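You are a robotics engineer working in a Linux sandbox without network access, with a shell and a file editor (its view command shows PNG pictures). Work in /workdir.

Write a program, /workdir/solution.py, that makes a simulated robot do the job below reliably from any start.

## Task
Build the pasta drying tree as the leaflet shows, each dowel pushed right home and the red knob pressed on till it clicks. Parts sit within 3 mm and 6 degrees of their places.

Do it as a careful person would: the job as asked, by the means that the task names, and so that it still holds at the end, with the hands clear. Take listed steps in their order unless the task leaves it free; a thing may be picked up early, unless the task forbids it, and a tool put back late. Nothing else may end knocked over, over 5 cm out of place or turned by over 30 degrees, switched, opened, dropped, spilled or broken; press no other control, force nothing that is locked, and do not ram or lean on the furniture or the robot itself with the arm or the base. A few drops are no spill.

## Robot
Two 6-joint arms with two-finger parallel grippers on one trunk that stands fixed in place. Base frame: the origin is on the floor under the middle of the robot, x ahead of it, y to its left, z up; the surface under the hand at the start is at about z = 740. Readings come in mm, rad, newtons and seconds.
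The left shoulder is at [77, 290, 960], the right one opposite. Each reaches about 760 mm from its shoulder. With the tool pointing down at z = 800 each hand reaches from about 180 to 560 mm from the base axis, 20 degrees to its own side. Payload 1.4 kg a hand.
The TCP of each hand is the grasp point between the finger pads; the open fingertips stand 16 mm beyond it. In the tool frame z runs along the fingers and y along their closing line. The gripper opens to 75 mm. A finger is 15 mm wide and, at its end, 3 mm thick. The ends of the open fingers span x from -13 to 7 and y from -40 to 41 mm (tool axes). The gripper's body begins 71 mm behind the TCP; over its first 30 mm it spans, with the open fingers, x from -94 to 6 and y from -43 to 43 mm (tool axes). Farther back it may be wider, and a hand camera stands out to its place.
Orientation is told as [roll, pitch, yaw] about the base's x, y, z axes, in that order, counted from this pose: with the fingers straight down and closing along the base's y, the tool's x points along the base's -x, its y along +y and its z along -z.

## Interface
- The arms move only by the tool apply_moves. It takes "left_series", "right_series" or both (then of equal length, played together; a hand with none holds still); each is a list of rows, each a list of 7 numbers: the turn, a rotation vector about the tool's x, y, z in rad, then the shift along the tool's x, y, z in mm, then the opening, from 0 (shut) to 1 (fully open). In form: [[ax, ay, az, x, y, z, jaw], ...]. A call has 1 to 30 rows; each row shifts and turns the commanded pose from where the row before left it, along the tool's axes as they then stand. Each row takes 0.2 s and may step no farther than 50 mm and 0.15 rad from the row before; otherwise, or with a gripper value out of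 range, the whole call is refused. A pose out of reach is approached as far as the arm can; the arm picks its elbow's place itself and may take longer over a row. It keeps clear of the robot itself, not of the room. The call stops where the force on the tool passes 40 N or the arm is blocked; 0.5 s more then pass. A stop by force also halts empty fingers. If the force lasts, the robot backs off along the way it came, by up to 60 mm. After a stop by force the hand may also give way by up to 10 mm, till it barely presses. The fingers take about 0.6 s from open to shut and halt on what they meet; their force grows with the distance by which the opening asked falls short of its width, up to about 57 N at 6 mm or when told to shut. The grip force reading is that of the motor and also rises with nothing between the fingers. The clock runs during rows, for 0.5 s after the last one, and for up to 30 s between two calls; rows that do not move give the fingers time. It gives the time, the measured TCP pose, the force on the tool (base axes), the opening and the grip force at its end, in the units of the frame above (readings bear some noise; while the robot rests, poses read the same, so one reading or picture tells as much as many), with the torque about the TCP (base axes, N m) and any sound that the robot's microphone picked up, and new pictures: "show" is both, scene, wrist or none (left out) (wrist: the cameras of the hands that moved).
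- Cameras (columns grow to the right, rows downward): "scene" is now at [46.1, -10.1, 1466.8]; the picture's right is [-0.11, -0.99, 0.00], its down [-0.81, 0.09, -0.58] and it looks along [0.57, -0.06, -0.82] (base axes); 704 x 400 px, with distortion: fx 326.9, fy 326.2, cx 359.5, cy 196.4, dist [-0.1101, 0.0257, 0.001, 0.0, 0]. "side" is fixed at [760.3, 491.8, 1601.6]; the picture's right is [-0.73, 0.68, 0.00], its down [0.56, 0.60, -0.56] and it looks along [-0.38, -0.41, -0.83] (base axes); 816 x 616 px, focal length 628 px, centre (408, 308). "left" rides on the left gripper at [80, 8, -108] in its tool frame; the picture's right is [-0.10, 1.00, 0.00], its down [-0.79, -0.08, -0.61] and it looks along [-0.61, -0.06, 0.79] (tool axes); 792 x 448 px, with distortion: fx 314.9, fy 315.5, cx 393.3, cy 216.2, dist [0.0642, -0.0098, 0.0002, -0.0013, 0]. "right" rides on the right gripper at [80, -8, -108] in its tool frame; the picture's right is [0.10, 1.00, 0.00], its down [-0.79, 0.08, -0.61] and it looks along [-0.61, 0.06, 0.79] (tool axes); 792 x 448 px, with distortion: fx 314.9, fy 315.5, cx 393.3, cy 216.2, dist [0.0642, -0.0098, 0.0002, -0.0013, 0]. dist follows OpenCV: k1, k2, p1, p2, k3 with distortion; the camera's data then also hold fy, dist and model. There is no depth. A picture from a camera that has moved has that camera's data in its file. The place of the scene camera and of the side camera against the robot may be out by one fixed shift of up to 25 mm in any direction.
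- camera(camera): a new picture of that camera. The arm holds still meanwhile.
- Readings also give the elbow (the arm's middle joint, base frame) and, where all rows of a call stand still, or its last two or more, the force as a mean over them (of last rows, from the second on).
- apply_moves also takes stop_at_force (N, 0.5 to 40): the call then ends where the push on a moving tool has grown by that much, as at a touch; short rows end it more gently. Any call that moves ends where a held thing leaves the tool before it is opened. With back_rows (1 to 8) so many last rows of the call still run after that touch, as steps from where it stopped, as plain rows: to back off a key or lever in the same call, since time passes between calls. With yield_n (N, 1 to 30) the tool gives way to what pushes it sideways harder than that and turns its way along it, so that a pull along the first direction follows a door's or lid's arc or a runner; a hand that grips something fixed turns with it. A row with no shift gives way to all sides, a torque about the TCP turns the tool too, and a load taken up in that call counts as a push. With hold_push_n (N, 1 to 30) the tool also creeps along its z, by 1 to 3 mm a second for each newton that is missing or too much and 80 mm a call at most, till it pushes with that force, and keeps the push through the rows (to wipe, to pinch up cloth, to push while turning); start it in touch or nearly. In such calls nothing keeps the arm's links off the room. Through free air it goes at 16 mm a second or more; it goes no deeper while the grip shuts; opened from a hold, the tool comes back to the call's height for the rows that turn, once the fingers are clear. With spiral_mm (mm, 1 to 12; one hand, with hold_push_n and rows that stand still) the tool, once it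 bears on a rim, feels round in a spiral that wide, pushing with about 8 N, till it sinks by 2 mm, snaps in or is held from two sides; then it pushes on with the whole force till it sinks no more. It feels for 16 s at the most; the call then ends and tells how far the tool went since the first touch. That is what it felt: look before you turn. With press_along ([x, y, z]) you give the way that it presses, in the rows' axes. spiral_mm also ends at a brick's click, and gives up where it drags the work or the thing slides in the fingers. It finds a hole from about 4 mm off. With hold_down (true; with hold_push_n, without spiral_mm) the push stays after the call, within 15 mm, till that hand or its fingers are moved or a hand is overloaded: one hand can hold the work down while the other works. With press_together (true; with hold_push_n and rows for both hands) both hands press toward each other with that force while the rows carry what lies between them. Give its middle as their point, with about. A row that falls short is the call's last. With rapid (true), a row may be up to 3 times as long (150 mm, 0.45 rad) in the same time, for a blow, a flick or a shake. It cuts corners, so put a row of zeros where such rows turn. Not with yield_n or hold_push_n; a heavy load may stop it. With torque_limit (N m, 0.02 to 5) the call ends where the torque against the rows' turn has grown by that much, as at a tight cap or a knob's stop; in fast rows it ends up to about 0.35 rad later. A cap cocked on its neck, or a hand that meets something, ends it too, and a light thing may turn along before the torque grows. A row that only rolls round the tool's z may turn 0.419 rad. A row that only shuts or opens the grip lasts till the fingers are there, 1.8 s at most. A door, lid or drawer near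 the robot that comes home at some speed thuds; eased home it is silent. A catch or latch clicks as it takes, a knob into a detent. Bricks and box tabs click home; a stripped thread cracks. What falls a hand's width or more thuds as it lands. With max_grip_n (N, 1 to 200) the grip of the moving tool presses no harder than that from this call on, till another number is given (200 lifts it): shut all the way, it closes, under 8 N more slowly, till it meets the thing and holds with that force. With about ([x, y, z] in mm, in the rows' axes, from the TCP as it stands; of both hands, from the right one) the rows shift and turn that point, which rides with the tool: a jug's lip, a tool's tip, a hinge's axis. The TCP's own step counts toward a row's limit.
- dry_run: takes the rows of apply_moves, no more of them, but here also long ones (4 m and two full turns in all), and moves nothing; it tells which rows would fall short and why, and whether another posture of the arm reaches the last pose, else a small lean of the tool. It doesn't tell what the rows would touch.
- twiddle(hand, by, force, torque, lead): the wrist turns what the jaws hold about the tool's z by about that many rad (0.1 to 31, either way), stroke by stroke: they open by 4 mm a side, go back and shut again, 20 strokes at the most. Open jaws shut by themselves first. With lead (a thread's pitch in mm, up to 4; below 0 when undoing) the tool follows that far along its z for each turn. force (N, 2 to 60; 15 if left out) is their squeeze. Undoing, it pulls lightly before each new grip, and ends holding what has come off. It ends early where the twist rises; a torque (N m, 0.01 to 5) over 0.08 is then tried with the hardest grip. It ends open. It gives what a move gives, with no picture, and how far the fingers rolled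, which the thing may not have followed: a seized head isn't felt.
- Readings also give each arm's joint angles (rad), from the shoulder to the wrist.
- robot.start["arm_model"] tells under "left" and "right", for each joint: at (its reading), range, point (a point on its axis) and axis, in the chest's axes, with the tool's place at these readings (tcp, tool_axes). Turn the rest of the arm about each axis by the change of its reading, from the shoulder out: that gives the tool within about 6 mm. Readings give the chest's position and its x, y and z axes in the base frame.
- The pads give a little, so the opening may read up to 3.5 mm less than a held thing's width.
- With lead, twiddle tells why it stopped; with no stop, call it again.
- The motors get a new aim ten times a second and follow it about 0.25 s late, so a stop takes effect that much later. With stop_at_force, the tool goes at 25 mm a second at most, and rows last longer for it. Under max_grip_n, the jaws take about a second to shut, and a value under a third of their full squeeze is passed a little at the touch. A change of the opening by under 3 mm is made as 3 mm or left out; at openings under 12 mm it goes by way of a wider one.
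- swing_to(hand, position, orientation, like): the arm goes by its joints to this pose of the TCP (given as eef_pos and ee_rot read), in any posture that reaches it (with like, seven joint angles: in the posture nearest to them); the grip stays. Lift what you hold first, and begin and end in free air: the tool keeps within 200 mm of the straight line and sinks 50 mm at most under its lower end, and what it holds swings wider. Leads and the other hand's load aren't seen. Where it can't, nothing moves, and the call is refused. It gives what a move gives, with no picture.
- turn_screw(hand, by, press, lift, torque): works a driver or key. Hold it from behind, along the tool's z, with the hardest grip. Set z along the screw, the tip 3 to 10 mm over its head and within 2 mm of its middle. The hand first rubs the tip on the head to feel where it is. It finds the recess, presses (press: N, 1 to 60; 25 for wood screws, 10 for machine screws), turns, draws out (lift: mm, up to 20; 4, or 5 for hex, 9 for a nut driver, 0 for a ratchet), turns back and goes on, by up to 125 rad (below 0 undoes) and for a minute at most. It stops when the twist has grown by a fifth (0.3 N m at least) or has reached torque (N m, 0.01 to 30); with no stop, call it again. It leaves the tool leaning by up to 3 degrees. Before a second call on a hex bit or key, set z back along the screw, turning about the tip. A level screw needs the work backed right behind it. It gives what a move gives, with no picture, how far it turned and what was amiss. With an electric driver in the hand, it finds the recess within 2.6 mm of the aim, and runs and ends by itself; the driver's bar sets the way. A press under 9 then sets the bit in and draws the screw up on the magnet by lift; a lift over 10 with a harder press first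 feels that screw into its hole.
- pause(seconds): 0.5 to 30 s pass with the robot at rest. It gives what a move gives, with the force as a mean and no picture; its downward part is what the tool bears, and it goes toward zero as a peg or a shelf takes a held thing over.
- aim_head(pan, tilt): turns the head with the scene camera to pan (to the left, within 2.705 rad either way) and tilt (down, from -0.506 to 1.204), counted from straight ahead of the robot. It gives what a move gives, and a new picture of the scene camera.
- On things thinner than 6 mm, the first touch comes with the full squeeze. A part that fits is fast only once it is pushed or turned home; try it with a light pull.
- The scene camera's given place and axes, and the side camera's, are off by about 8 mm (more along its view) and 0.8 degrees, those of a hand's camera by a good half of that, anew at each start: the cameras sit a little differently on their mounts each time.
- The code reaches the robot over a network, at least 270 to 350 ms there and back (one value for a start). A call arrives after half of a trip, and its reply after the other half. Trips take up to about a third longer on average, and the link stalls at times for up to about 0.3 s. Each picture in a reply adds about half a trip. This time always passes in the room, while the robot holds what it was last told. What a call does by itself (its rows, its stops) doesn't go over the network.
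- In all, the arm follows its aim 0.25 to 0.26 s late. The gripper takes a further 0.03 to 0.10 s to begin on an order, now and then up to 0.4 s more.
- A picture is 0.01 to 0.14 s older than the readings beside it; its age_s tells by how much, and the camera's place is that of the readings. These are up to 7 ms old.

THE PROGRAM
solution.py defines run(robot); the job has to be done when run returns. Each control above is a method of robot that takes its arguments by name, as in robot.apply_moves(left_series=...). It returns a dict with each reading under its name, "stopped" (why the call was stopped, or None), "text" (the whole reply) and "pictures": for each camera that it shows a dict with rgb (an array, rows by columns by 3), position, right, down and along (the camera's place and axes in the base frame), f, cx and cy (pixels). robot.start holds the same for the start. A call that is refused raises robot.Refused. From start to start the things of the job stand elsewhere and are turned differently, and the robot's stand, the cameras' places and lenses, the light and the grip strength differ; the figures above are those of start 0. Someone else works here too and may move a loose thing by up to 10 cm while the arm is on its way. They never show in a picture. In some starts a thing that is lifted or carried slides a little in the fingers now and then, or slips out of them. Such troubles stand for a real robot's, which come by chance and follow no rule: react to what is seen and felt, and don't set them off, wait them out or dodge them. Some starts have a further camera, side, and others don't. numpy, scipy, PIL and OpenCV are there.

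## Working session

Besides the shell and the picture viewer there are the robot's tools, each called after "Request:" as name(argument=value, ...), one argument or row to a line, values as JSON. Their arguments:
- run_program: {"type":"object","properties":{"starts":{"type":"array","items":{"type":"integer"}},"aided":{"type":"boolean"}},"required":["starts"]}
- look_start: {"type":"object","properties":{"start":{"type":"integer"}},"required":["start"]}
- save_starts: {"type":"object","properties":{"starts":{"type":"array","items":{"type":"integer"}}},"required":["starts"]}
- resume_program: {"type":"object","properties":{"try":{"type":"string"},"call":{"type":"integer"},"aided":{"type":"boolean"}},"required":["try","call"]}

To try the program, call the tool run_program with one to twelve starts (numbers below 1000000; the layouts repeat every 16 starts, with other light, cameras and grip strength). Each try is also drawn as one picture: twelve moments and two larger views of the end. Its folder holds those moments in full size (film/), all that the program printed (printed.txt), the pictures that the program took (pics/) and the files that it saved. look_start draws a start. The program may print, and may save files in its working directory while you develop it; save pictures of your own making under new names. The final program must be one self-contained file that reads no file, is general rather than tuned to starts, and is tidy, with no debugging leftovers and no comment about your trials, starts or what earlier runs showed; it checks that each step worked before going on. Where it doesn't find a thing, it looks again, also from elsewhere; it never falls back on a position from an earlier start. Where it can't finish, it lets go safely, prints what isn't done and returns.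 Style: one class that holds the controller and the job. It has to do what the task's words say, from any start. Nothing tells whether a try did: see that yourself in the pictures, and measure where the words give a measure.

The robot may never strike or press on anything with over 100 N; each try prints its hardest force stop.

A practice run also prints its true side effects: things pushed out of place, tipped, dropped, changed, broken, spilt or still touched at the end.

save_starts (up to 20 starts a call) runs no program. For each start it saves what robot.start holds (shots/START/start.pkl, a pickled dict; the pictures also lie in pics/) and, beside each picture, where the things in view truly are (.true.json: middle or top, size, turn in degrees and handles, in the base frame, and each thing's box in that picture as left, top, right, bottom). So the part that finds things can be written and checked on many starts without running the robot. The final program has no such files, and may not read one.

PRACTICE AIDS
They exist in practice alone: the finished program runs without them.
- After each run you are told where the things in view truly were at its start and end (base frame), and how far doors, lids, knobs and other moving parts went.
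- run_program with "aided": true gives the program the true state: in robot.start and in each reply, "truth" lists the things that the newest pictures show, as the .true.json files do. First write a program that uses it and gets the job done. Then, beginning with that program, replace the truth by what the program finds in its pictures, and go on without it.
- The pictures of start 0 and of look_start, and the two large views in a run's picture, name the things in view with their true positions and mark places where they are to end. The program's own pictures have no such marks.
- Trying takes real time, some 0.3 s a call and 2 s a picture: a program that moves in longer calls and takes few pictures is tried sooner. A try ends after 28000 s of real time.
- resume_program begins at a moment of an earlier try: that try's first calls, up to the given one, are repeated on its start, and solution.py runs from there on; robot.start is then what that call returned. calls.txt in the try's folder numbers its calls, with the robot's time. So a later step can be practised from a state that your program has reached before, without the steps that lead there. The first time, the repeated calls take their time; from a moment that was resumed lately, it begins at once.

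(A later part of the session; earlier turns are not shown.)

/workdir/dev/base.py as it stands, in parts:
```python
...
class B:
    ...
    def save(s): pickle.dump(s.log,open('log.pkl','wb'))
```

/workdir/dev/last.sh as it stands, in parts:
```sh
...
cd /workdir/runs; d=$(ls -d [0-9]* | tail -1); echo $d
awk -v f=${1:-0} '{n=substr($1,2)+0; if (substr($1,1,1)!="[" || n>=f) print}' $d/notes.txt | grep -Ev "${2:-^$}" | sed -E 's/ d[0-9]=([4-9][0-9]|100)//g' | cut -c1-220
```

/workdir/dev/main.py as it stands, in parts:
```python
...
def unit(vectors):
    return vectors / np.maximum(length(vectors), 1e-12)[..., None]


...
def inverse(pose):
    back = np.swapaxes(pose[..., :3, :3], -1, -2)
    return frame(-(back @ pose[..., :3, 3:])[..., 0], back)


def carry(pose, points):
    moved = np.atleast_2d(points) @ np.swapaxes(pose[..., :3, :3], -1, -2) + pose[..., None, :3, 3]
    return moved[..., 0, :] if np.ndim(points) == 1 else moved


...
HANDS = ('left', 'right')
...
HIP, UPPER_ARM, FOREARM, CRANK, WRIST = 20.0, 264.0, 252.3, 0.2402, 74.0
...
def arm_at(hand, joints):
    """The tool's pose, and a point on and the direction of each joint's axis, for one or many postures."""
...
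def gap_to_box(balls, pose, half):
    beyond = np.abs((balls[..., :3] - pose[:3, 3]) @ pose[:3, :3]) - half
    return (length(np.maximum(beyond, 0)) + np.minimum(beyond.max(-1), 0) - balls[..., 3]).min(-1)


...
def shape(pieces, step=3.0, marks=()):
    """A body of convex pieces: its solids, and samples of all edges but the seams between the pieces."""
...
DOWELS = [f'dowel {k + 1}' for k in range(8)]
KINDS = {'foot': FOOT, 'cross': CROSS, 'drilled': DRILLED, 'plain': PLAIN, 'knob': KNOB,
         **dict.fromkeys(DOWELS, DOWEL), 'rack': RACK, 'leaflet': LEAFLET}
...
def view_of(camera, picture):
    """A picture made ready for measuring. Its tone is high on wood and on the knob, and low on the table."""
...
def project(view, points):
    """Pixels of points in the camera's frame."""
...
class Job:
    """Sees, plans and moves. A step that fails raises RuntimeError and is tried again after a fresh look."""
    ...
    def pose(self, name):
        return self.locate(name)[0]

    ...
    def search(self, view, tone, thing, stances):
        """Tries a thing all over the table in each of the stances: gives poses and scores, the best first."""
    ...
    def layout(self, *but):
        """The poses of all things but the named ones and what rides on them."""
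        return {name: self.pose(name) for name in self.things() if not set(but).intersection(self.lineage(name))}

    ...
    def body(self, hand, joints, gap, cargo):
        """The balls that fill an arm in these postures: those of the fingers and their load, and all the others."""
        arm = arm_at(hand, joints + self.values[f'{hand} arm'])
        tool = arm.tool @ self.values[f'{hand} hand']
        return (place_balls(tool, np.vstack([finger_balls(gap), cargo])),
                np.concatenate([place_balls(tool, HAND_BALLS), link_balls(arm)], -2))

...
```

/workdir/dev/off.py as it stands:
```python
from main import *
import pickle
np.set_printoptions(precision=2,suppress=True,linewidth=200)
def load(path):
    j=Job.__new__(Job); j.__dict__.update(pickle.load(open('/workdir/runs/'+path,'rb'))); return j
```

```bash
cd /workdir/dev; python3 replay.py 033_start1/ 203 213 228 230 234 239 2>&1 | tail -8; sed -n '/^\[59[0-9] /,$p' ../runs/033_start1/notes.txt | sed -E 's/ d[0-9]=([4-9][0-9]|100)//g' | cut -c1-150 | grep -v "refit.*merit [89]"
```

```text
Traceback (most recent call last):
  File "/workdir/dev/replay.py", line 39, in <module>
    j,views,names,truth=get(sys.argv[1],call); t=time.time()
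                        ~~~^^^^^^^^^^^^^^^^^^
  File "/workdir/dev/replay.py", line 16, in get
    d=pickle.load(open(glob.glob(f'/workdir/runs/{run}*/see_{int(n):04d}_{k}.pkl')[0],'rb'))
                       ~~~~~~~~~~~~~~~~~~~~~~~~~~~~~~~~~~~~~~~~~~~~~~~~~~~~~~~~~~~^^^
IndexError: list index out of range
[590 1082s] see l  0.7s
[595 1090s] gap 8.6
[597 1092s] see l  0.2s
[601 1103s] see lr cross=100 d3=39 d5=21 d8=31 drilled=97 foot=100 plain=84 MISSED d3 d5 d8 3.5s
[601 1103s] miss dowel 2 [-0.2 -0.2 64.1] [-0.9  0.8  0.5]
[604 1108s] see lr cross=100 d5=26 d8=25 drilled=96 foot=100 plain=79 MISSED d5 d8 3.4s
[604 1108s] miss dowel 2 [ 0.6 -1.7  0.7] [-0.3  0.2 -0.1]
[607 1113s] see lr cross=100 d5=29 d8=38 drilled=96 foot=100 plain=88 MISSED d5 d8 5.0s
[607 1113s] miss dowel 2 [ 0.5  0.7 -0.4] [ 0.  -0.1 -0. ]
[607 1113s] miss dowel 2 [ 1.6  0.7 35.6] [ 0.  -0.1 -0. ]
[610 1118s] see lr cross=100 d5=26 d8=29 drilled=96 foot=100 plain=84 MISSED d5 d8 2.2s
[610 1118s] miss dowel 2 [-0.3 -0.3 25.4] [0.  0.2 0.5]
[610 1118s] true r 110.6 tilt 15 post [391.0, -52.0, 954.0] 0
[611 1126s] lean right 33 felt -31 err 0.46 left 33 felt -33 err 0.42
[616 1134s] see lr d5=30 d8=38 drilled=97 foot=100 plain=93 MISSED d5 d8 4.3s
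[616 1134s] miss dowel 2 [-0.5 -0.7 24. ] [-1.1  0.1  0.6]
[616 1134s] FAIL dowel 7 RuntimeError('the dowel is not home') mount:1592 < add_dowel:1654
[616 1134s] CHECKPOINT failed
[620 1143s] see r d2=5 d5=9 drilled=98 MISSED d2 d5 2.2s
[623 1158s] see s cross=52 d2=19 drilled=76 foot=100 knob=90 plain=84 MISSED d2 1.5s
[626 1166s] see r cross=100 drilled=99 foot=100 knob=100 plain=88  1.8s
[626 1166s] GRIP drilled right p60 [  3.  -3. 146.] cost 0.4
[628 1171s] see r d2=6 d8=36 drilled=100 MISSED d2 d8 1.0s
[630 1174s] see r d2=6 d8=21 drilled=98 MISSED d2 d8 1.8s
[634 1181s] gap 40.0
[635 1181s] see r d5=9 drilled=100 MISSED d5 d8 1.1s
[635 1181s] GRIP dowel 2 left p45@139 cost 0.8
[637 1188s] see l cross=100 d2=34 drilled=95 foot=100 plain=91 MISSED d2 1.7s
[637 1188s] see l d2=28 MISSED d2 0.2s
[637 1188s] FAIL dowel 7 RuntimeError('the dowel is not where it was') confirm:1295 < take_hold:1349 < take_hold:1892 < mount:1574 < add_dowel:1654
[637 1188s] CHECKPOINT failed
[641 1196s] see r d5=9 drilled=97 MISSED d5 0.9s
[644 1211s] see s cross=60 d2=18 drilled=78 foot=100 knob=95 plain=82 MISSED d2 3.0s
[647 1219s] see r cross=100 drilled=98 foot=100 knob=100 plain=87  0.8s
[647 1219s] GRIP drilled right p60 [  3.  -3. 146.] cost 0.7
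[649 1224s] see r drilled=98  1.0s
[651 1226s] see r d8=20 drilled=99 MISSED d8 2.2s
[656 1235s] gap 40.0
[657 1235s] see r d8=31 drilled=100 MISSED d8 0.7s
[657 1235s] GRIP dowel 2 left p45@139 cost 0.7
[659 1243s] see l cross=100 drilled=95 foot=100 plain=93  1.2s
[659 1243s] SLID dowel 2 [ 0.3  1.9 -4.5] [ 0.9 -0.1  0.8] 0.94
[661 1246s] see l cross=100 d3=35 d5=26 d8=36 drilled=96 foot=100 plain=82 MISSED d3 d5 d8 1.4s
[665 1254s] gap 9.0
[667 1254s] see lr cross=100 d8=18 drilled=96 foot=100 plain=82 MISSED d8 10.1s
[667 1254s] refit dowel 2 0.92 merit 79 0.6s
[667 1254s] miss dowel 2 [-0.4 -1.2  4.2] [-0.8 -0.1  1.9]
[668 1262s] lean right 33 felt -31 err 0.46 left 33 felt -34 err 0.44
[673 1270s] see lr cross=100 drilled=96 foot=100 plain=94  4.0s
[673 1270s] miss dowel 2 [-0.4 -0.4 -0.4] [ 0.3  0.1 -0.7]
[673 1270s] DONE dowel 7 True 590s real 175s cpu 281MB
[673 1270s] STEP dowel 8
[673 1270s] CHECKPOINT dowel 8
[676 1279s] see l  0.8s
[681 1291s] see r d5=10 drilled=98 MISSED d5 1.5s
[681 1291s] GRIP drilled right p68 [  5.   0. 160.] cost 0.4
[685 1302s] see r drilled=98  2.2s
[687 1304s] see r drilled=100  0.8s
[690 1310s] gap 39.6
[691 1310s] see r drilled=100  1.0s
[691 1310s] GRIP dowel 1 left p30@138 cost 6.9
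[693 1317s] see l  0.4s
[695 1319s] see l  0.7s
[699 1326s] gap 8.6
[701 1328s] see l   0.1s
[705 1339s] see lr cross=93 drilled=100 foot=99 plain=96  0.9s
[705 1339s] miss dowel 1 [-0.3  0.2 65.9] [0.2 0.9 0.2]
[708 1343s] see lr cross=100 drilled=100 foot=95 plain=68  2.2s
[708 1343s] miss dowel 1 [-1.3 -2.   0.5] [-0.4  0.3 -0.2]
[711 1347s] see lr cross=100 drilled=94 foot=96 plain=84  2.0s
[711 1347s] miss dowel 1 [-0.3  0.9 -0.5] [ 0.  -0.  -0.3]
[711 1347s] miss dowel 1 [ 0.7  0.9 35.5] [ 0.  -0.  -0.3]
[714 1351s] see lr cross=100 drilled=93 foot=100 plain=92  2.5s
[714 1351s] miss dowel 1 [ 0.1 -0.7 24.1] [-0.1  0.1 -0.5]
[714 1351s] true r 107.2 tilt 1 post [392.0, -48.0, 954.0] 0
[715 1359s] lean right 32 felt -28 err 0.42 left 32 felt -29 err 0.48
[717 1359s] see lr cross=100 drilled=100 foot=96 plain=90  2.2s
[717 1359s] miss dowel 1 [ 0.7 -0.8 -0.3] [-1.4 -0.7  0.2]
[717 1359s] true r 84.2 tilt 2 post [391.0, -47.0, 954.0] 0
[718 1364s] TEXT ['stops so far: 1', 'stopped in row 5 (left hand): the arm was blocked; the commanded pose is now the measured one']
[718 1364s] FAIL dowel 8 RuntimeError('stopped in row 5 (left hand): the arm was blocked; the commanded pose is now the measured one') send:1101 < lea
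[718 1364s] CHECKPOINT failed
[724 1372s] see r drilled=96  1.2s
[728 1390s] see s cross=78 drilled=94 foot=96 knob=95 plain=91  1.1s
[731 1399s] see r cross=100 drilled=99 foot=100 plain=73  1.0s
[731 1399s] GRIP drilled right p60 [  4.   0. 160.] cost 0.4
[733 1403s] see r drilled=98  0.6s
[735 1406s] see r drilled=100  0.8s
[740 1414s] gap 39.6
[741 1414s] see r drilled=100  1.3s
[741 1414s] GRIP dowel 1 left p40@138 cost 0.6
[743 1422s] see l cross=100 drilled=100 foot=95 plain=100  1.0s
[745 1426s] see l cross=100 drilled=98 foot=95 plain=98  0.6s
[750 1434s] gap 9.0
[752 1434s] see lr cross=100 drilled=100 foot=95 plain=95  1.3s
[752 1434s] miss dowel 1 [-0.4 -0.9  0.1] [-1.2  0.   0.8]
[753 1442s] TEXT ['stops so far: 2', 'stopped in row 22 (left hand): the arm was blocked; the commanded pose is now the measured one']
[753 1442s] FAIL dowel 8 RuntimeError('stopped in row 22 (left hand): the arm was blocked; the commanded pose is now the measured one') send:1101 < le
[753 1442s] CHECKPOINT failed
[754 1444s] miss dowel 1 [-0.4 -0.9  0.1] [-1.2  0.1  0.8]
[759 1451s] see r d1=34 drilled=100 MISSED d1 0.6s
[763 1468s] see s cross=75 drilled=90 foot=96 knob=91 plain=85  2.3s
[766 1476s] see r cross=100 drilled=100 foot=100 plain=81  1.4s
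[766 1476s] GRIP drilled right p60 [  4.   0. 160.] cost 0.4
[768 1481s] see r drilled=98  0.9s
[770 1484s] see r drilled=98  0.4s
[775 1493s] gap 39.6
[776 1493s] see r drilled=100  0.5s
[776 1493s] GRIP dowel 1 left p40@138 cost 0.6
[778 1501s] see l cross=100 drilled=95 foot=95 plain=100  0.7s
[780 1504s] see l cross=100 drilled=97 foot=95 plain=100  1.0s
[785 1512s] gap 9.0
[787 1512s] see lr cross=100 drilled=98 foot=95 plain=90  0.8s
[787 1512s] miss dowel 1 [-0.7 -0.8 -0.3] [-0.4  0.7  1.3]
[788 1520s] TEXT ['stops so far: 3', 'stopped in row 22 (left hand): the arm was blocked; the commanded pose is now the measured one']
[788 1520s] FAIL dowel 8 RuntimeError('stopped in row 22 (left hand): the arm was blocked; the commanded pose is now the measured one') send:1101 < le
[788 1520s] CHECKPOINT failed
```

```bash
cd /workdir/dev; sed -i "s|runs/{run}\*/see_|runs/{run}/see_|" replay.py; python3 replay.py 033_start1 203 213 228 230 234 239 2>&1 | tail -8; grep -E "lean|true r|SLID|STEP dowel|miss dowel . \[.*\]" ../runs/033_start1/notes.txt | sed -n '/STEP dowel 2/,/STEP dowel 7/p' | grep -E "lean|true|STEP|SLID" | cut -c1-110; for s in 5 6 7 8 9 10 11 13 14; do echo $s $(awk '/STEP dowel/{if(f)printf "%s ",f; f=""} /lean/{f=$5} END{print f}' ../runs/033_start$s/notes.txt); done
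```

```text
203 0.2s d1=56 d2=95 d3=95 d5=96 d6=95 d7=93 d8=97
213 0.3s cross=97 d1=100 d2=100 d3=100 d5=100 d6=100 d7=100 d8=100 drilled=92 foot=68 knob=89 plain=93
228 0.5s d1=33 d2=78 d3=83 d4=99 d5=89 d6=97 d7=92 d8=99
230 0.2s d1=100 d2=100 d3=89 d4=97 d5=70 d6=99 d7=100 d8=94
234 0.2s d1=52 d2=100 d3=89 d5=92 d6=98 d7=97 d8=97
239 0.4s cross=100 d2=100 d3=93 d5=86 d6=98 d7=97 d8=100 drilled=98 foot=100 plain=94
[263 484s] STEP dowel 2
[300 557s] true r 109.4 tilt 47 post [390.0, -58.0, 954.0] 0
[301 561s] lean right 6 felt -3 err 0.07 left 6 felt -3 err 0.06
[303 561s] true r 85.1 tilt 46 post [387.0, -55.0, 954.0] 0
[304 565s] lean right 10 felt -9 err 0.13 left 10 felt -12 err 0.14
[309 571s] STEP dowel 3
[355 660s] true r 109.6 tilt 37 post [390.0, -56.0, 954.0] 0
[356 664s] lean right 6 felt -4 err 0.08 left 6 felt -5 err 0.06
[358 664s] true r 83.4 tilt 35 post [387.0, -53.0, 954.0] 0
[359 668s] lean right 10 felt -10 err 0.14 left 10 felt -12 err 0.15
[364 674s] STEP dowel 4
[402 750s] true r 108.4 tilt 14 post [390.0, -53.0, 954.0] 0
[403 754s] lean right 6 felt -8 err 0.08 left 6 felt -10 err 0.11
[405 754s] true r 106.7 tilt 15 post [392.0, -55.0, 954.0] 0
[406 758s] lean right 8 felt -10 err 0.12 left 8 felt -14 err 0.15
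[408 758s] true r 104.8 tilt 15 post [392.0, -55.0, 954.0] 0
[409 762s] lean right 10 felt -12 err 0.14 left 10 felt -13 err 0.16
[411 762s] true r 98.2 tilt 14 post [392.0, -55.0, 954.0] 0
[412 766s] lean right 10 felt -11 err 0.15 left 10 felt -12 err 0.17
[414 766s] true r 92.9 tilt 14 post [392.0, -55.0, 954.0] 0
[415 769s] lean right 10 felt -11 err 0.14 left 10 felt -13 err 0.16
[417 769s] true r 90.0 tilt 14 post [392.0, -55.0, 954.0] 0
[418 773s] lean right 12 felt -13 err 0.17 left 12 felt -13 err 0.19
[420 773s] true r 83.4 tilt 14 post [391.0, -54.0, 954.0] 0
[421 777s] lean right 16 felt -16 err 0.23 left 16 felt -17 err 0.24
[426 783s] STEP dowel 5
[470 866s] true r 108.4 tilt 15 post [389.0, -50.0, 954.0] 0
[471 871s] lean right 10 felt -10 err 0.14 left 10 felt -16 err 0.17
[473 871s] true r 106.7 tilt 16 post [391.0, -52.0, 954.0] 0
[474 875s] lean right 12 felt -13 err 0.18 left 12 felt -17 err 0.20
[476 875s] true r 106.5 tilt 16 post [391.0, -53.0, 954.0] 0
[477 879s] lean right 15 felt -16 err 0.22 left 15 felt -19 err 0.24
[479 879s] true r 104.5 tilt 16 post [391.0, -53.0, 954.0] 0
[480 883s] lean right 17 felt -18 err 0.26 left 17 felt -19 err 0.26
[482 883s] true r 98.5 tilt 15 post [392.0, -52.0, 954.0] 0
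[483 887s] lean right 17 felt -18 err 0.26 left 17 felt -20 err 0.27
[485 887s] true r 92.2 tilt 15 post [392.0, -52.0, 954.0] 0
[486 891s] lean right 17 felt -19 err 0.26 left 17 felt -21 err 0.26
[488 891s] true r 91.0 tilt 15 post [391.0, -52.0, 954.0] 0
[489 895s] lean right 20 felt -20 err 0.30 left 20 felt -21 err 0.28
[491 895s] true r 84.6 tilt 15 post [391.0, -52.0, 954.0] 0
[492 899s] lean right 24 felt -24 err 0.36 left 24 felt -24 err 0.34
[497 906s] STEP dowel 6
[529 973s] SLID dowel 3 [-8.3 -3.9  1.4] [-1.2  3.2 -0.3] 0.94
[541 990s] true r 106.5 tilt 16 post [389.0, -50.0, 954.0] 0
[542 996s] lean right 18 felt -16 err 0.25 left 18 felt -15 err 0.19
[544 996s] true r 84.6 tilt 16 post [388.0, -49.0, 954.0] 0
[545 1000s] lean right 18 felt -19 err 0.27 left 18 felt -23 err 0.25
[547 1000s] true r 83.7 tilt 16 post [390.0, -51.0, 954.0] 0
[548 1004s] lean right 21 felt -22 err 0.31 left 21 felt -26 err 0.29
[550 1004s] true r 83.7 tilt 17 post [390.0, -51.0, 954.0] 0
[551 1008s] lean right 24 felt -25 err 0.35 left 24 felt -28 err 0.33
[553 1008s] true r 83.9 tilt 17 post [391.0, -52.0, 954.0] 0
[554 1012s] lean right 27 felt -28 err 0.39 left 27 felt -32 err 0.36
[556 1012s] true r 83.9 tilt 17 post [391.0, -52.0, 954.0] 0
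[557 1017s] lean right 30 felt -31 err 0.43 left 30 felt -34 err 0.40
[559 1017s] true r 83.9 tilt 17 post [391.0, -52.0, 954.0] 0
[560 1021s] lean right 33 felt -33 err 0.47 left 33 felt -35 err 0.43
[562 1021s] true r 83.9 tilt 17 post [391.0, -52.0, 954.0] 0
[563 1025s] lean right 33 felt -33 err 0.48 left 33 felt -36 err 0.42
[568 1033s] STEP dowel 7
5 8 23 21 19 17 20 18 16 16
6 8 10 10 10 21 19 17 15 12
7 8 23 23 21 22 20 18 23 24
8 8 10 10 10 23 23 21 21 33
9 8 33 33 31 29 27 25 23 22
10 8 10 10 10 10 10 21 19 21
11 8 10 10 10 10 10 10 22 27
13 8 10 10 10 10 10 10 10 16
14 8 20 18 16 14 12 16 17 18
```

View /tmp/m.png

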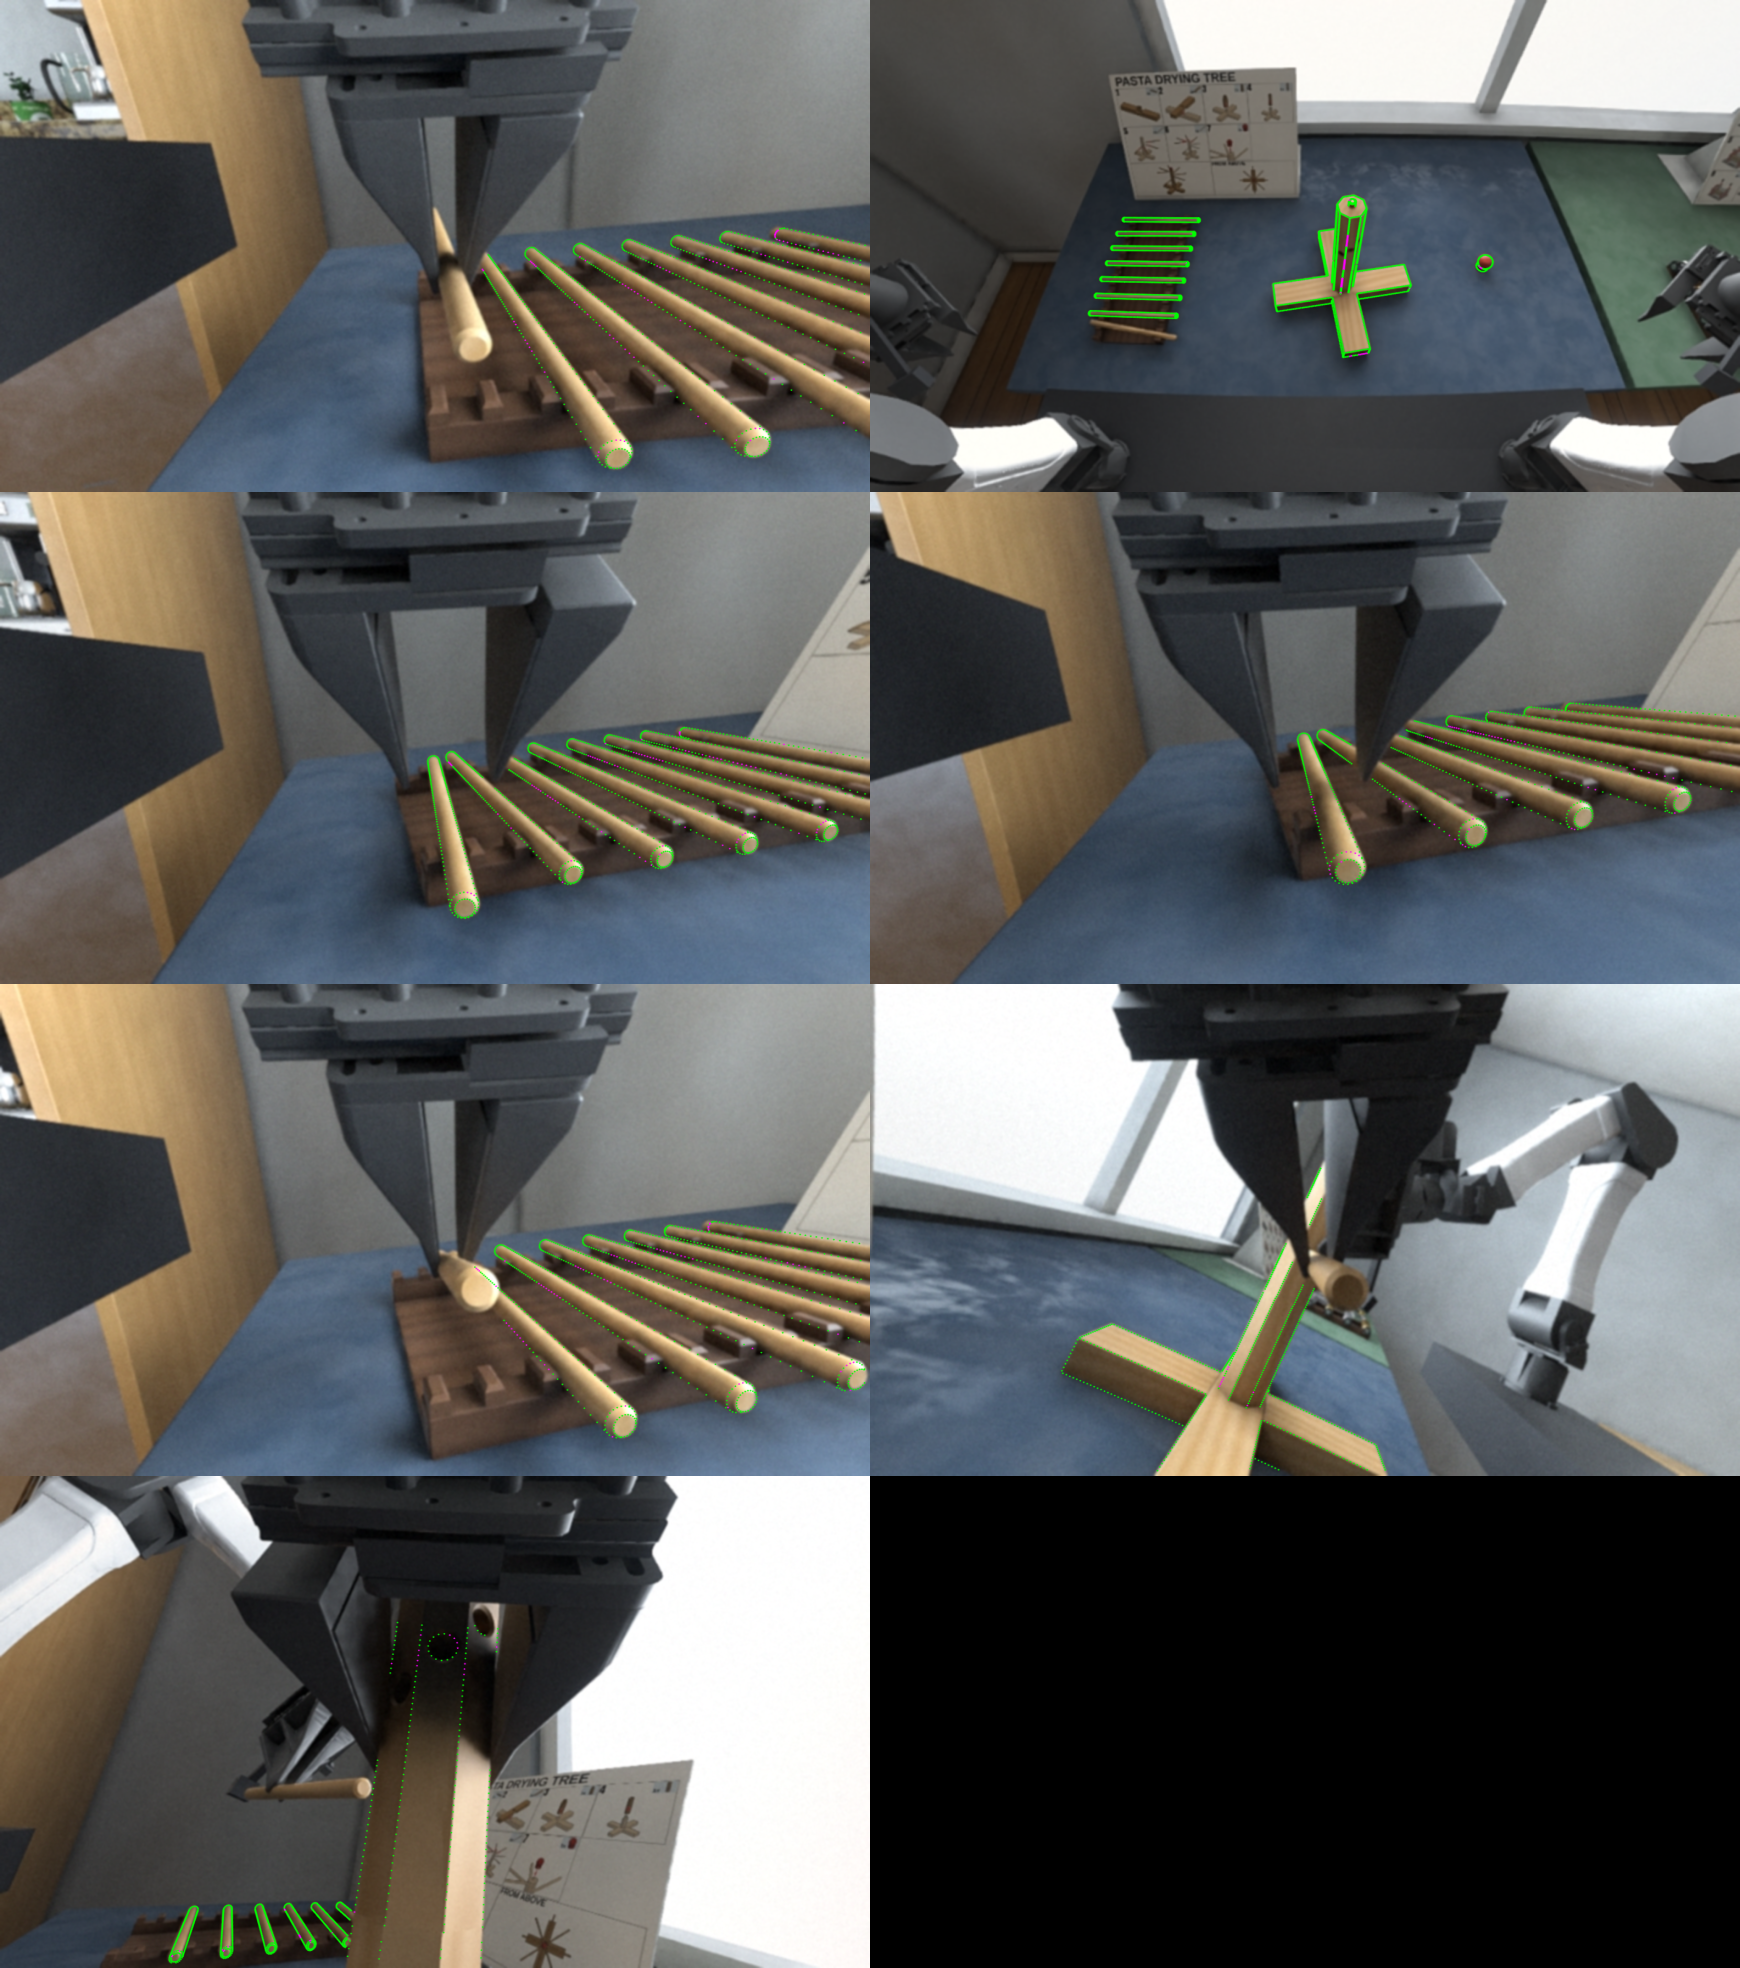

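```bash
cd /workdir/runs; cat > ../dev/forces.py <<'E'
import re,sys,glob
for d in sorted(glob.glob(f'/workdir/runs/{sys.argv[1]}_start*'),key=lambda s:int(s.split('start')[1])):
    out=[];cur=None;f=0;est=None
    for l in open(d+'/notes.txt'):
        if 'STEP' in l:
            cur=[] if 'dowel' in l else None
            if cur is not None: out.append(cur)
            f=0
        if cur is None: continue
        m=re.search(r'lean right (\d+)',l)
        if m: f=int(m[1])
        m=re.search(r'miss dowel \d \[([^\]]*)\]',l)
        if m: est=float(m[1].split()[2])
        m=re.search(r'true r ([\d.]+)',l)
        if m and f: cur.append(f'{f}:{float(m[1])-84.3:.0f}'+(f'({est:.0f})' if abs(est-float(m[1])+84.3)>2 else ''))
    print(d.split('/')[-1]); [print('   ',' '.join(c)) for c in out]
E
python3 ../dev/forces.py 033
```

```text
033_start1
    6:4 6:-0
    6:1
    6:-1
    6:22 8:20 10:14 10:9 10:6 12:-1
    10:22 12:22 15:20 17:14 17:8 17:7 20:0
    18:0(4) 18:-1(3) 21:-1(3) 24:-0(3) 27:-0(2) 30:-0(2) 33:-0
    
    32:-0
033_start3
    6:2 6:-0
    6:1 6:-0
    
033_start4
033_start5
    6:23 8:23 11:23 14:23 17:19 19:8 19:1
    17:3 17:0
    15:7 15:0
    13:12 13:-1
    11:20 13:12 13:4 13:4 16:0
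    14:9 14:0
    12:13 12:1 12:-1
    10:22 12:22 15:16 15:11 17:2 17:-1
033_start6
    6:1 6:-1
    6:-1 6:-0
    6:3 6:-0
    6:23(21) 8:22 11:20(18) 13:18 15:12(10) 15:7 17:2
    15:4 15:-1
    13:-0
    11:3 11:-1
    9:4 9:-0
033_start7
    6:23 8:22 11:23 14:22 17:16 19:4 19:-0
    17:19 17:13 17:8 19:-1
    17:13 17:-1
    15:16 15:9 15:4 15:2 18:-1
    16:8 16:-1
    14:13 14:2 14:-0
    12:22 14:22 17:17 19:9 19:2 19:1
    17:9 17:0
033_start8
    6:5 6:-1
    6:5 6:-1
    6:4 6:-1
    6:23 8:23(21) 11:21 14:20 16:14 16:7 16:7(5) 19:-0
    17:17(14) 17:8 17:5 19:0
    17:10 17:-0
    15:17 15:8 15:5 17:1
    15:12 15:-0
033_start9
    6:22 8:23 11:23 14:22 17:14 17:14 20:13 23:12 26:11 29:10 31:-1
    29:-0
    27:-0
    25:5 25:1(-1)
    23:2
    21:5 21:-1
    19:18(16) 19:18 22:18 25:17 28:0
    17:0
033_start10
    6:5 6:-1
    6:4 6:-0
    6:4 6:-1
    6:4 6:-0
    6:3 6:-0
    6:22 9:22 12:19 14:10 14:4 14:3 17:-0
    15:14 15:-0
    13:22 15:20 17:15 19:5 19:2 21:-0
033_start11
    6:4 6:-0
    6:4 6:-1
    6:4 6:-1
    6:7 6:-1
    6:3 6:-1
    6:2 6:-0
    6:22 8:22 11:21 14:18 16:10 16:5 18:-0
    16:17 16:8 16:2 16:2 19:-0
033_start13
    6:1 6:1
    6:2 6:-1
    6:2 6:-1
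    6:-0
    6:-0
    6:5 6:-0
    6:-0
    6:22 9:20 11:14 11:9 13:1
033_start14
    6:24 8:24 11:20 13:12 13:7 13:5 16:0
    14:1 14:-0
    12:-0
    10:0
    8:-0
    6:20 8:17 10:7 10:4 12:-0
    10:19 10:10 10:4 10:4 13:-0
    11:8(5) 11:1(-3)
```

```bash
cd /workdir/dev; sed -n '/STEP dowel 3/,/^\[39[0-9] /p' ../runs/033_start3/notes.txt | cut -c1-170; python3 replay.py 033_start3 322 324 326 353 355; ls ../runs/033_start3/film
```

```text
[306 538s] STEP dowel 3
[306 538s] CHECKPOINT dowel 3
[309 545s] see l cross=100 d1=100 d2=98 d3=100 d4=100 d5=98 d6=100 d7=100 d8=92 drilled=100 foot=100 plain=85  0.5s
[314 557s] see r d2=90 d4=100 d8=100 drilled=98  0.4s
[314 557s] GRIP drilled right p68 [-3.  3. 85.] cost 0.6
[318 568s] see r d1=86 d3=100 drilled=97  0.3s
[320 570s] see r d1=58 d3=100 drilled=100  0.3s
[322 574s] gap 39.8
[323 574s] see r d1=88 drilled=97  0.3s
[323 574s] GRIP dowel 3 left p40@138 cost 4.6
[325 580s] see l d2=100 d3=98 d5=100 d6=92 d7=99 d8=96  0.3s
[327 583s] see l d2=89 d3=99 d5=99 d6=98 d7=99 d8=95  0.3s
[329 588s] TEXT ['the left forearm leant on something, up to 12 N', 'stops so far: 1', 'stopped in row 2 (left hand): the arm was blocked (forearm on something outside); 
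[329 588s] FAIL dowel 3 RuntimeError('stopped in row 2 (left hand): the arm was blocked (forearm on something outside); the commanded pose is now the measured one') send:
[329 588s] CHECKPOINT failed
[334 595s] see r d1=96 drilled=98  0.3s
[337 609s] see s cross=84 d1=100 d2=100 d3=100 d4=70 d5=100 d6=100 d7=100 d8=100 drilled=71 foot=98 knob=74 plain=87  0.6s
[339 615s] see r cross=100 d1=97 d2=81 d3=100 d5=94 d6=100 d8=99 drilled=97 foot=100 plain=100  0.6s
[341 621s] see l cross=100 d1=100 d2=96 d3=100 d4=100 d5=98 d6=95 d7=100 d8=100 drilled=100 foot=100 plain=95  0.5s
[341 621s] GRIP drilled right p68 [-3.  3. 85.] cost 0.6
[344 628s] see r d1=91 drilled=99  0.5s
[346 631s] see r d1=78 drilled=100  0.3s
[349 636s] gap 39.8
[350 636s] see r d1=100 drilled=99  0.3s
[350 636s] GRIP dowel 3 left p40@138 cost 4.6
[352 642s] see l d2=100 d3=100 d5=99 d6=97 d7=94 d8=96  0.4s
[354 645s] see l d2=100 d3=85 d5=91 d6=100 d7=100 d8=100  0.4s
[359 654s] FAIL dowel 3 RuntimeError('the fingers missed the dowel') take_hold:1356 < take_hold:1892 < pick_up:1384 < fetch:1486 < mount:1577 < add_dowel:1654
[359 654s] CHECKPOINT failed
[366 665s] see r d1=89 d3=32 drilled=99 MISSED d3 0.5s
[369 679s] see s cross=82 d1=100 d2=29 d3=26 d4=62 d5=43 d6=39 d7=30 d8=32 drilled=70 foot=99 knob=76 plain=82 MISSED d2 d3 d6 d7 d8 1.0s
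[369 679s] see s d2=99  0.1s
[369 679s] see s d3=100  0.1s
[369 679s] see s d6=100  0.1s
[369 679s] see s d7=100  0.1s
[369 679s] see s d8=85  0.1s
[371 688s] see r cross=100 d1=100 d2=100 d5=39 d6=100 d7=92 d8=64 drilled=100 foot=100 plain=100 MISSED d5 1.0s
[373 694s] see l cross=100 d1=100 d2=98 d3=95 d4=100 d5=15 d6=98 d7=91 d8=97 foot=100 plain=95 MISSED d5 0.8s
[373 694s] GRIP drilled right p68 [-3.  3. 85.] cost 0.6
[376 702s] see r d1=45 drilled=98  0.3s
[378 705s] see r d1=72 drilled=100  0.3s
[381 710s] gap 39.8
[382 710s] see r d1=100 drilled=98  0.3s
[382 710s] GRIP dowel 2 left p40@138 cost 4.7
[384 716s] see l d2=99 d3=96 d5=91 d6=97 d7=94 d8=94  0.3s
[386 719s] see l d2=99 d3=99 d5=25 d6=99 d7=93 d8=97 MISSED d5 0.6s
[388 724s] TEXT ['the left forearm leant on something, up to 15 N', 'stops so far: 2', 'stopped in row 2 (left hand): the arm was blocked (forearm on something outside); 
[388 724s] FAIL dowel 3 RuntimeError('stopped in row 2 (left hand): the arm was blocked (forearm on something outside); the commanded pose is now the measured one') send:
[388 724s] CHECKPOINT failed
[392 729s] see r d1=14 drilled=98 MISSED d1 0.4s
00_0s.png
01_45s.png
02_83s.png
03_136s.png
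04_187s.png
05_270s.png
06_356s.png
07_525s.png
08_609s.png
09_716s.png
10_808s.png
11_923s.pngTraceback (most recent call last):
  File "/workdir/dev/replay.py", line 39, in <module>
    j,views,names,truth=get(sys.argv[1],call); t=time.time()
                        ~~~^^^^^^^^^^^^^^^^^^
  File "/workdir/dev/replay.py", line 16, in get
    d=pickle.load(open(glob.glob(f'/workdir/runs/{run}/see_{int(n):04d}_{k}.pkl')[0],'rb'))
                       ~~~~~~~~~~~~~~~~~~~~~~~~~~~~~~~~~~~~~~~~~~~~~~~~~~~~~~~~~~^^^
IndexError: list index out of range
```

View /workdir/runs/033_start3/film.png

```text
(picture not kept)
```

```bash
cd /workdir/dev; python3 - <<'E'
from off import *
from PIL import Image
j=load('033_start3/state_0329.pkl')
print(j.joints['left'], j.values['left arm']*57, j.pose('left hand')[:3])
ends,rest=j.body('left',j.joints['left'],j.gap['left'],np.zeros((0,4)))
for n,P in j.layout().items():
    g=[min(gap_to_box(b[None],P@c,h) for c,h in KINDS[n].boxes) for b in rest]
    k=np.argmin(g); print(n,round(g[k],1),k,rest[k])
print(arm_at('left',j.joints['left']+j.values['left arm']).points)
for n in DOWELS: print(n,j.parents[n],carry(j.pose(n),np.array([[0,0,0],[0,0,190.]])).round().tolist())
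ims=[Image.open(f'/workdir/runs/033_start3/film/{f}') for f in ('09_716s.png','11_923s.png')]
print(ims[0].size)
W=Image.new('RGB',(1600,700))
for k,im in enumerate(ims):
    w,h=im.size; W.paste(im.crop((w*0.15,h*0.15,w*0.65,h*0.85)).resize((800,700),3),(800*k,0))
W.save('/tmp/m.png')
E
```

```text
[-0.47  0.71  1.71  0.59 -0.66 -1.49] [-1.51 -0.09  0.04 -0.75 -1.88 -1.75] [[ -0.32  -0.85   0.41 474.54]
 [ -0.7    0.51   0.51 157.06]
 [ -0.64  -0.12  -0.76 788.54]]
foot 28.2 11 [400.94  41.7  823.53  25.  ]
cross 63.4 11 [400.94  41.7  823.53  25.  ]
drilled 61.8 11 [400.94  41.7  823.53  25.  ]
plain 51.1 11 [400.94  41.7  823.53  25.  ]
knob 423.2 11 [400.94  41.7  823.53  25.  ]
dowel 1 98.1 11 [400.94  41.7  823.53  25.  ]
dowel 2 149.8 6 [472.42 109.97 869.3   27.  ]
dowel 3 69.0 8 [417.82 142.42 861.43  27.  ]
dowel 4 21.5 0 [489.21 146.28 902.51  27.  ]
dowel 5 79.1 6 [472.42 109.97 869.3   27.  ]
dowel 6 73.7 7 [445.12 126.19 865.36  27.  ]
dowel 7 94.2 6 [472.42 109.97 869.3   27.  ]
dowel 8 119.1 6 [472.42 109.97 869.3   27.  ]
rack 73.3 8 [417.82 142.42 861.43  27.  ]
leaflet 248.2 6 [472.42 109.97 869.3   27.  ]
[[  60.    300.    960.  ]
 [  77.57  290.45  960.  ]
 [ 229.1   208.15 1159.9 ]
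 [ 411.07  109.31 1015.76]
 [ 420.66  104.1   942.57]
 [ 420.66  104.1   942.57]]
dowel 1 drilled [[410.0, -54.0, 911.0], [594.0, -8.0, 905.0]]
dowel 2 None [[600.0, 35.0, 761.0], [693.0, 201.0, 761.0]]
dowel 3 None [[518.0, 299.0, 761.0], [425.0, 134.0, 761.0]]
dowel 4 drilled [[415.0, -60.0, 926.0], [514.0, 102.0, 922.0]]
dowel 5 None [[495.0, 94.0, 761.0], [588.0, 260.0, 761.0]]
dowel 6 None [[460.0, 114.0, 761.0], [553.0, 280.0, 761.0]]
dowel 7 None [[530.0, 75.0, 761.0], [623.0, 240.0, 761.0]]
dowel 8 None [[565.0, 55.0, 761.0], [658.0, 220.0, 761.0]]
(640, 400)
```

View /tmp/m.png

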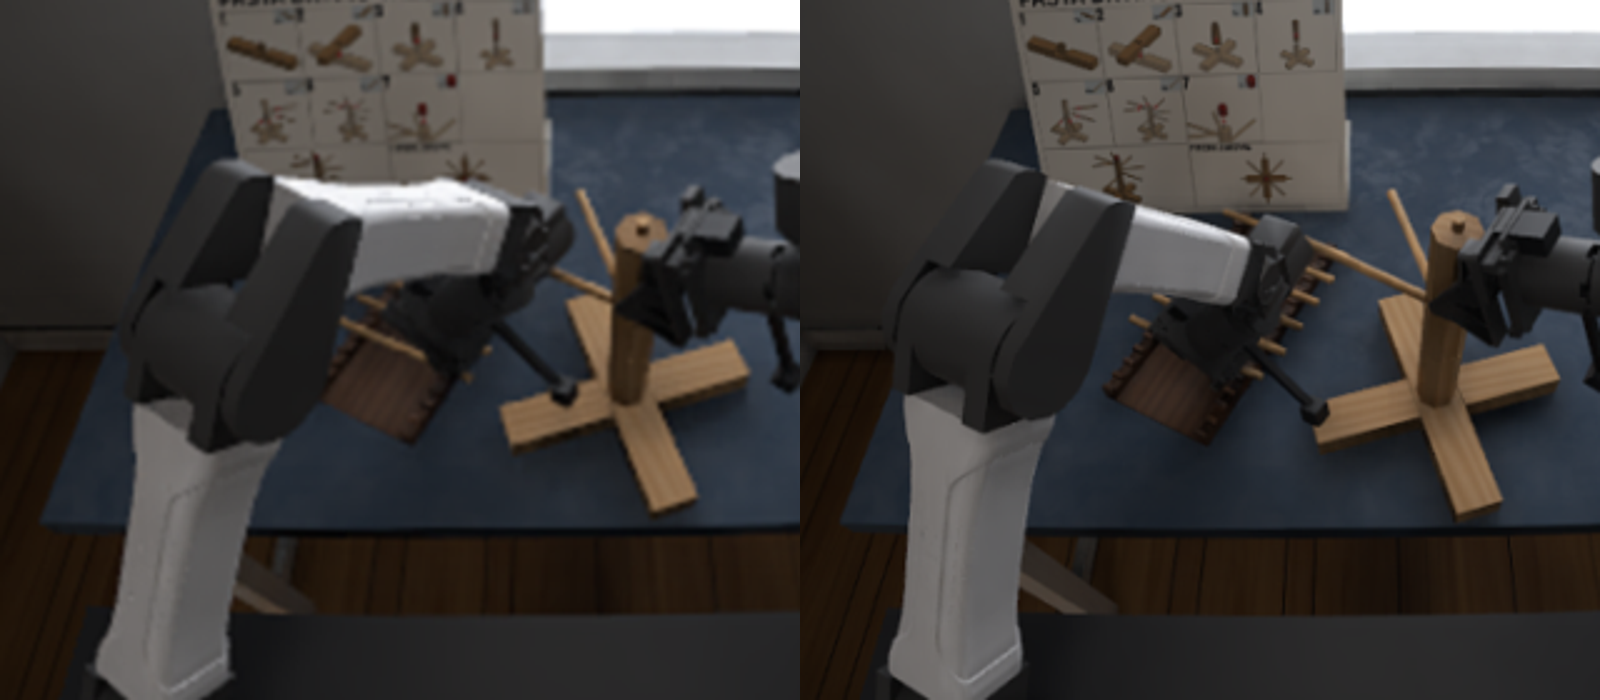

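```bash
cd /workdir/dev; cat > armdraw.py <<'E'
import sys
from replay import *
def circles(j,view,hands,z=2,eye=None):
    im=cv2.resize(np.clip(255*(view.image/255)**0.6,0,255).astype(np.uint8),None,fx=z,fy=z,interpolation=cv2.INTER_CUBIC)
    back=inverse(j.pose(view.camera) if eye is None else eye); pts=[]
    for h in hands:
        ends,rest=j.body(h,j.joints[h],j.gap[h],np.zeros((0,4)))
        mask=np.zeros(im.shape[:2],np.uint8)
        u=np.random.default_rng(0).normal(size=(200,3)); u=unit(u)
        for b in np.vstack([ends,rest]):
            p=carry(back,b[:3]+b[3]*u)
            if p[:,2].min()>20:
                px=np.round(project(view,p)*z).astype(np.int32); cv2.fillConvexPoly(mask,cv2.convexHull(px),1)
        cv2.drawContours(im,cv2.findContours(mask,cv2.RETR_LIST,cv2.CHAIN_APPROX_NONE)[0],-1,(0,255,0),1)
        L=arm_at(h,j.joints[h]+j.values[h+' arm']).links[3]
        for x in range(-100,101,20):
            p=project(view,carry(back@L,np.array([x,0,WRIST])))*z; cv2.circle(im,tuple(int(v) for v in p),3,(255,0,0) if x<0 else (0,0,255) if x>0 else (255,255,0),-1)
        pts.append(project(view,carry(back@L,np.array([0,0,WRIST])))*z)
    return im,pts
if __name__=='__main__':
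    ims=[]
    for s in (0,2,4):
        st=pickle.load(open(f'/workdir/shots/{s}/start.pkl','rb')); j=Job(Box(start=st))
        for cam in ('side',):
            if cam in st['pictures']:
                v=view_of(cam,st['pictures'][cam]); im,pts=circles(j,v,HANDS,3,v.given)
                for p in pts:
                    P=np.pad(im,((500,500),(500,500),(0,0))); x,y=p.astype(int)+500; ims.append(P[y-280:y+280,x-280:x+280])
    print(len(ims))
    ims=ims[:6]+[np.zeros_like(ims[0])]*(6-len(ims))
    cv2.imwrite('/tmp/m.png',np.vstack([np.hstack(ims[:3]),np.hstack(ims[3:])])[...,::-1])
E
python3 armdraw.py; grep -l side /workdir/shots/*/pics/*side.json | wc -l
```

```text
6
0
```

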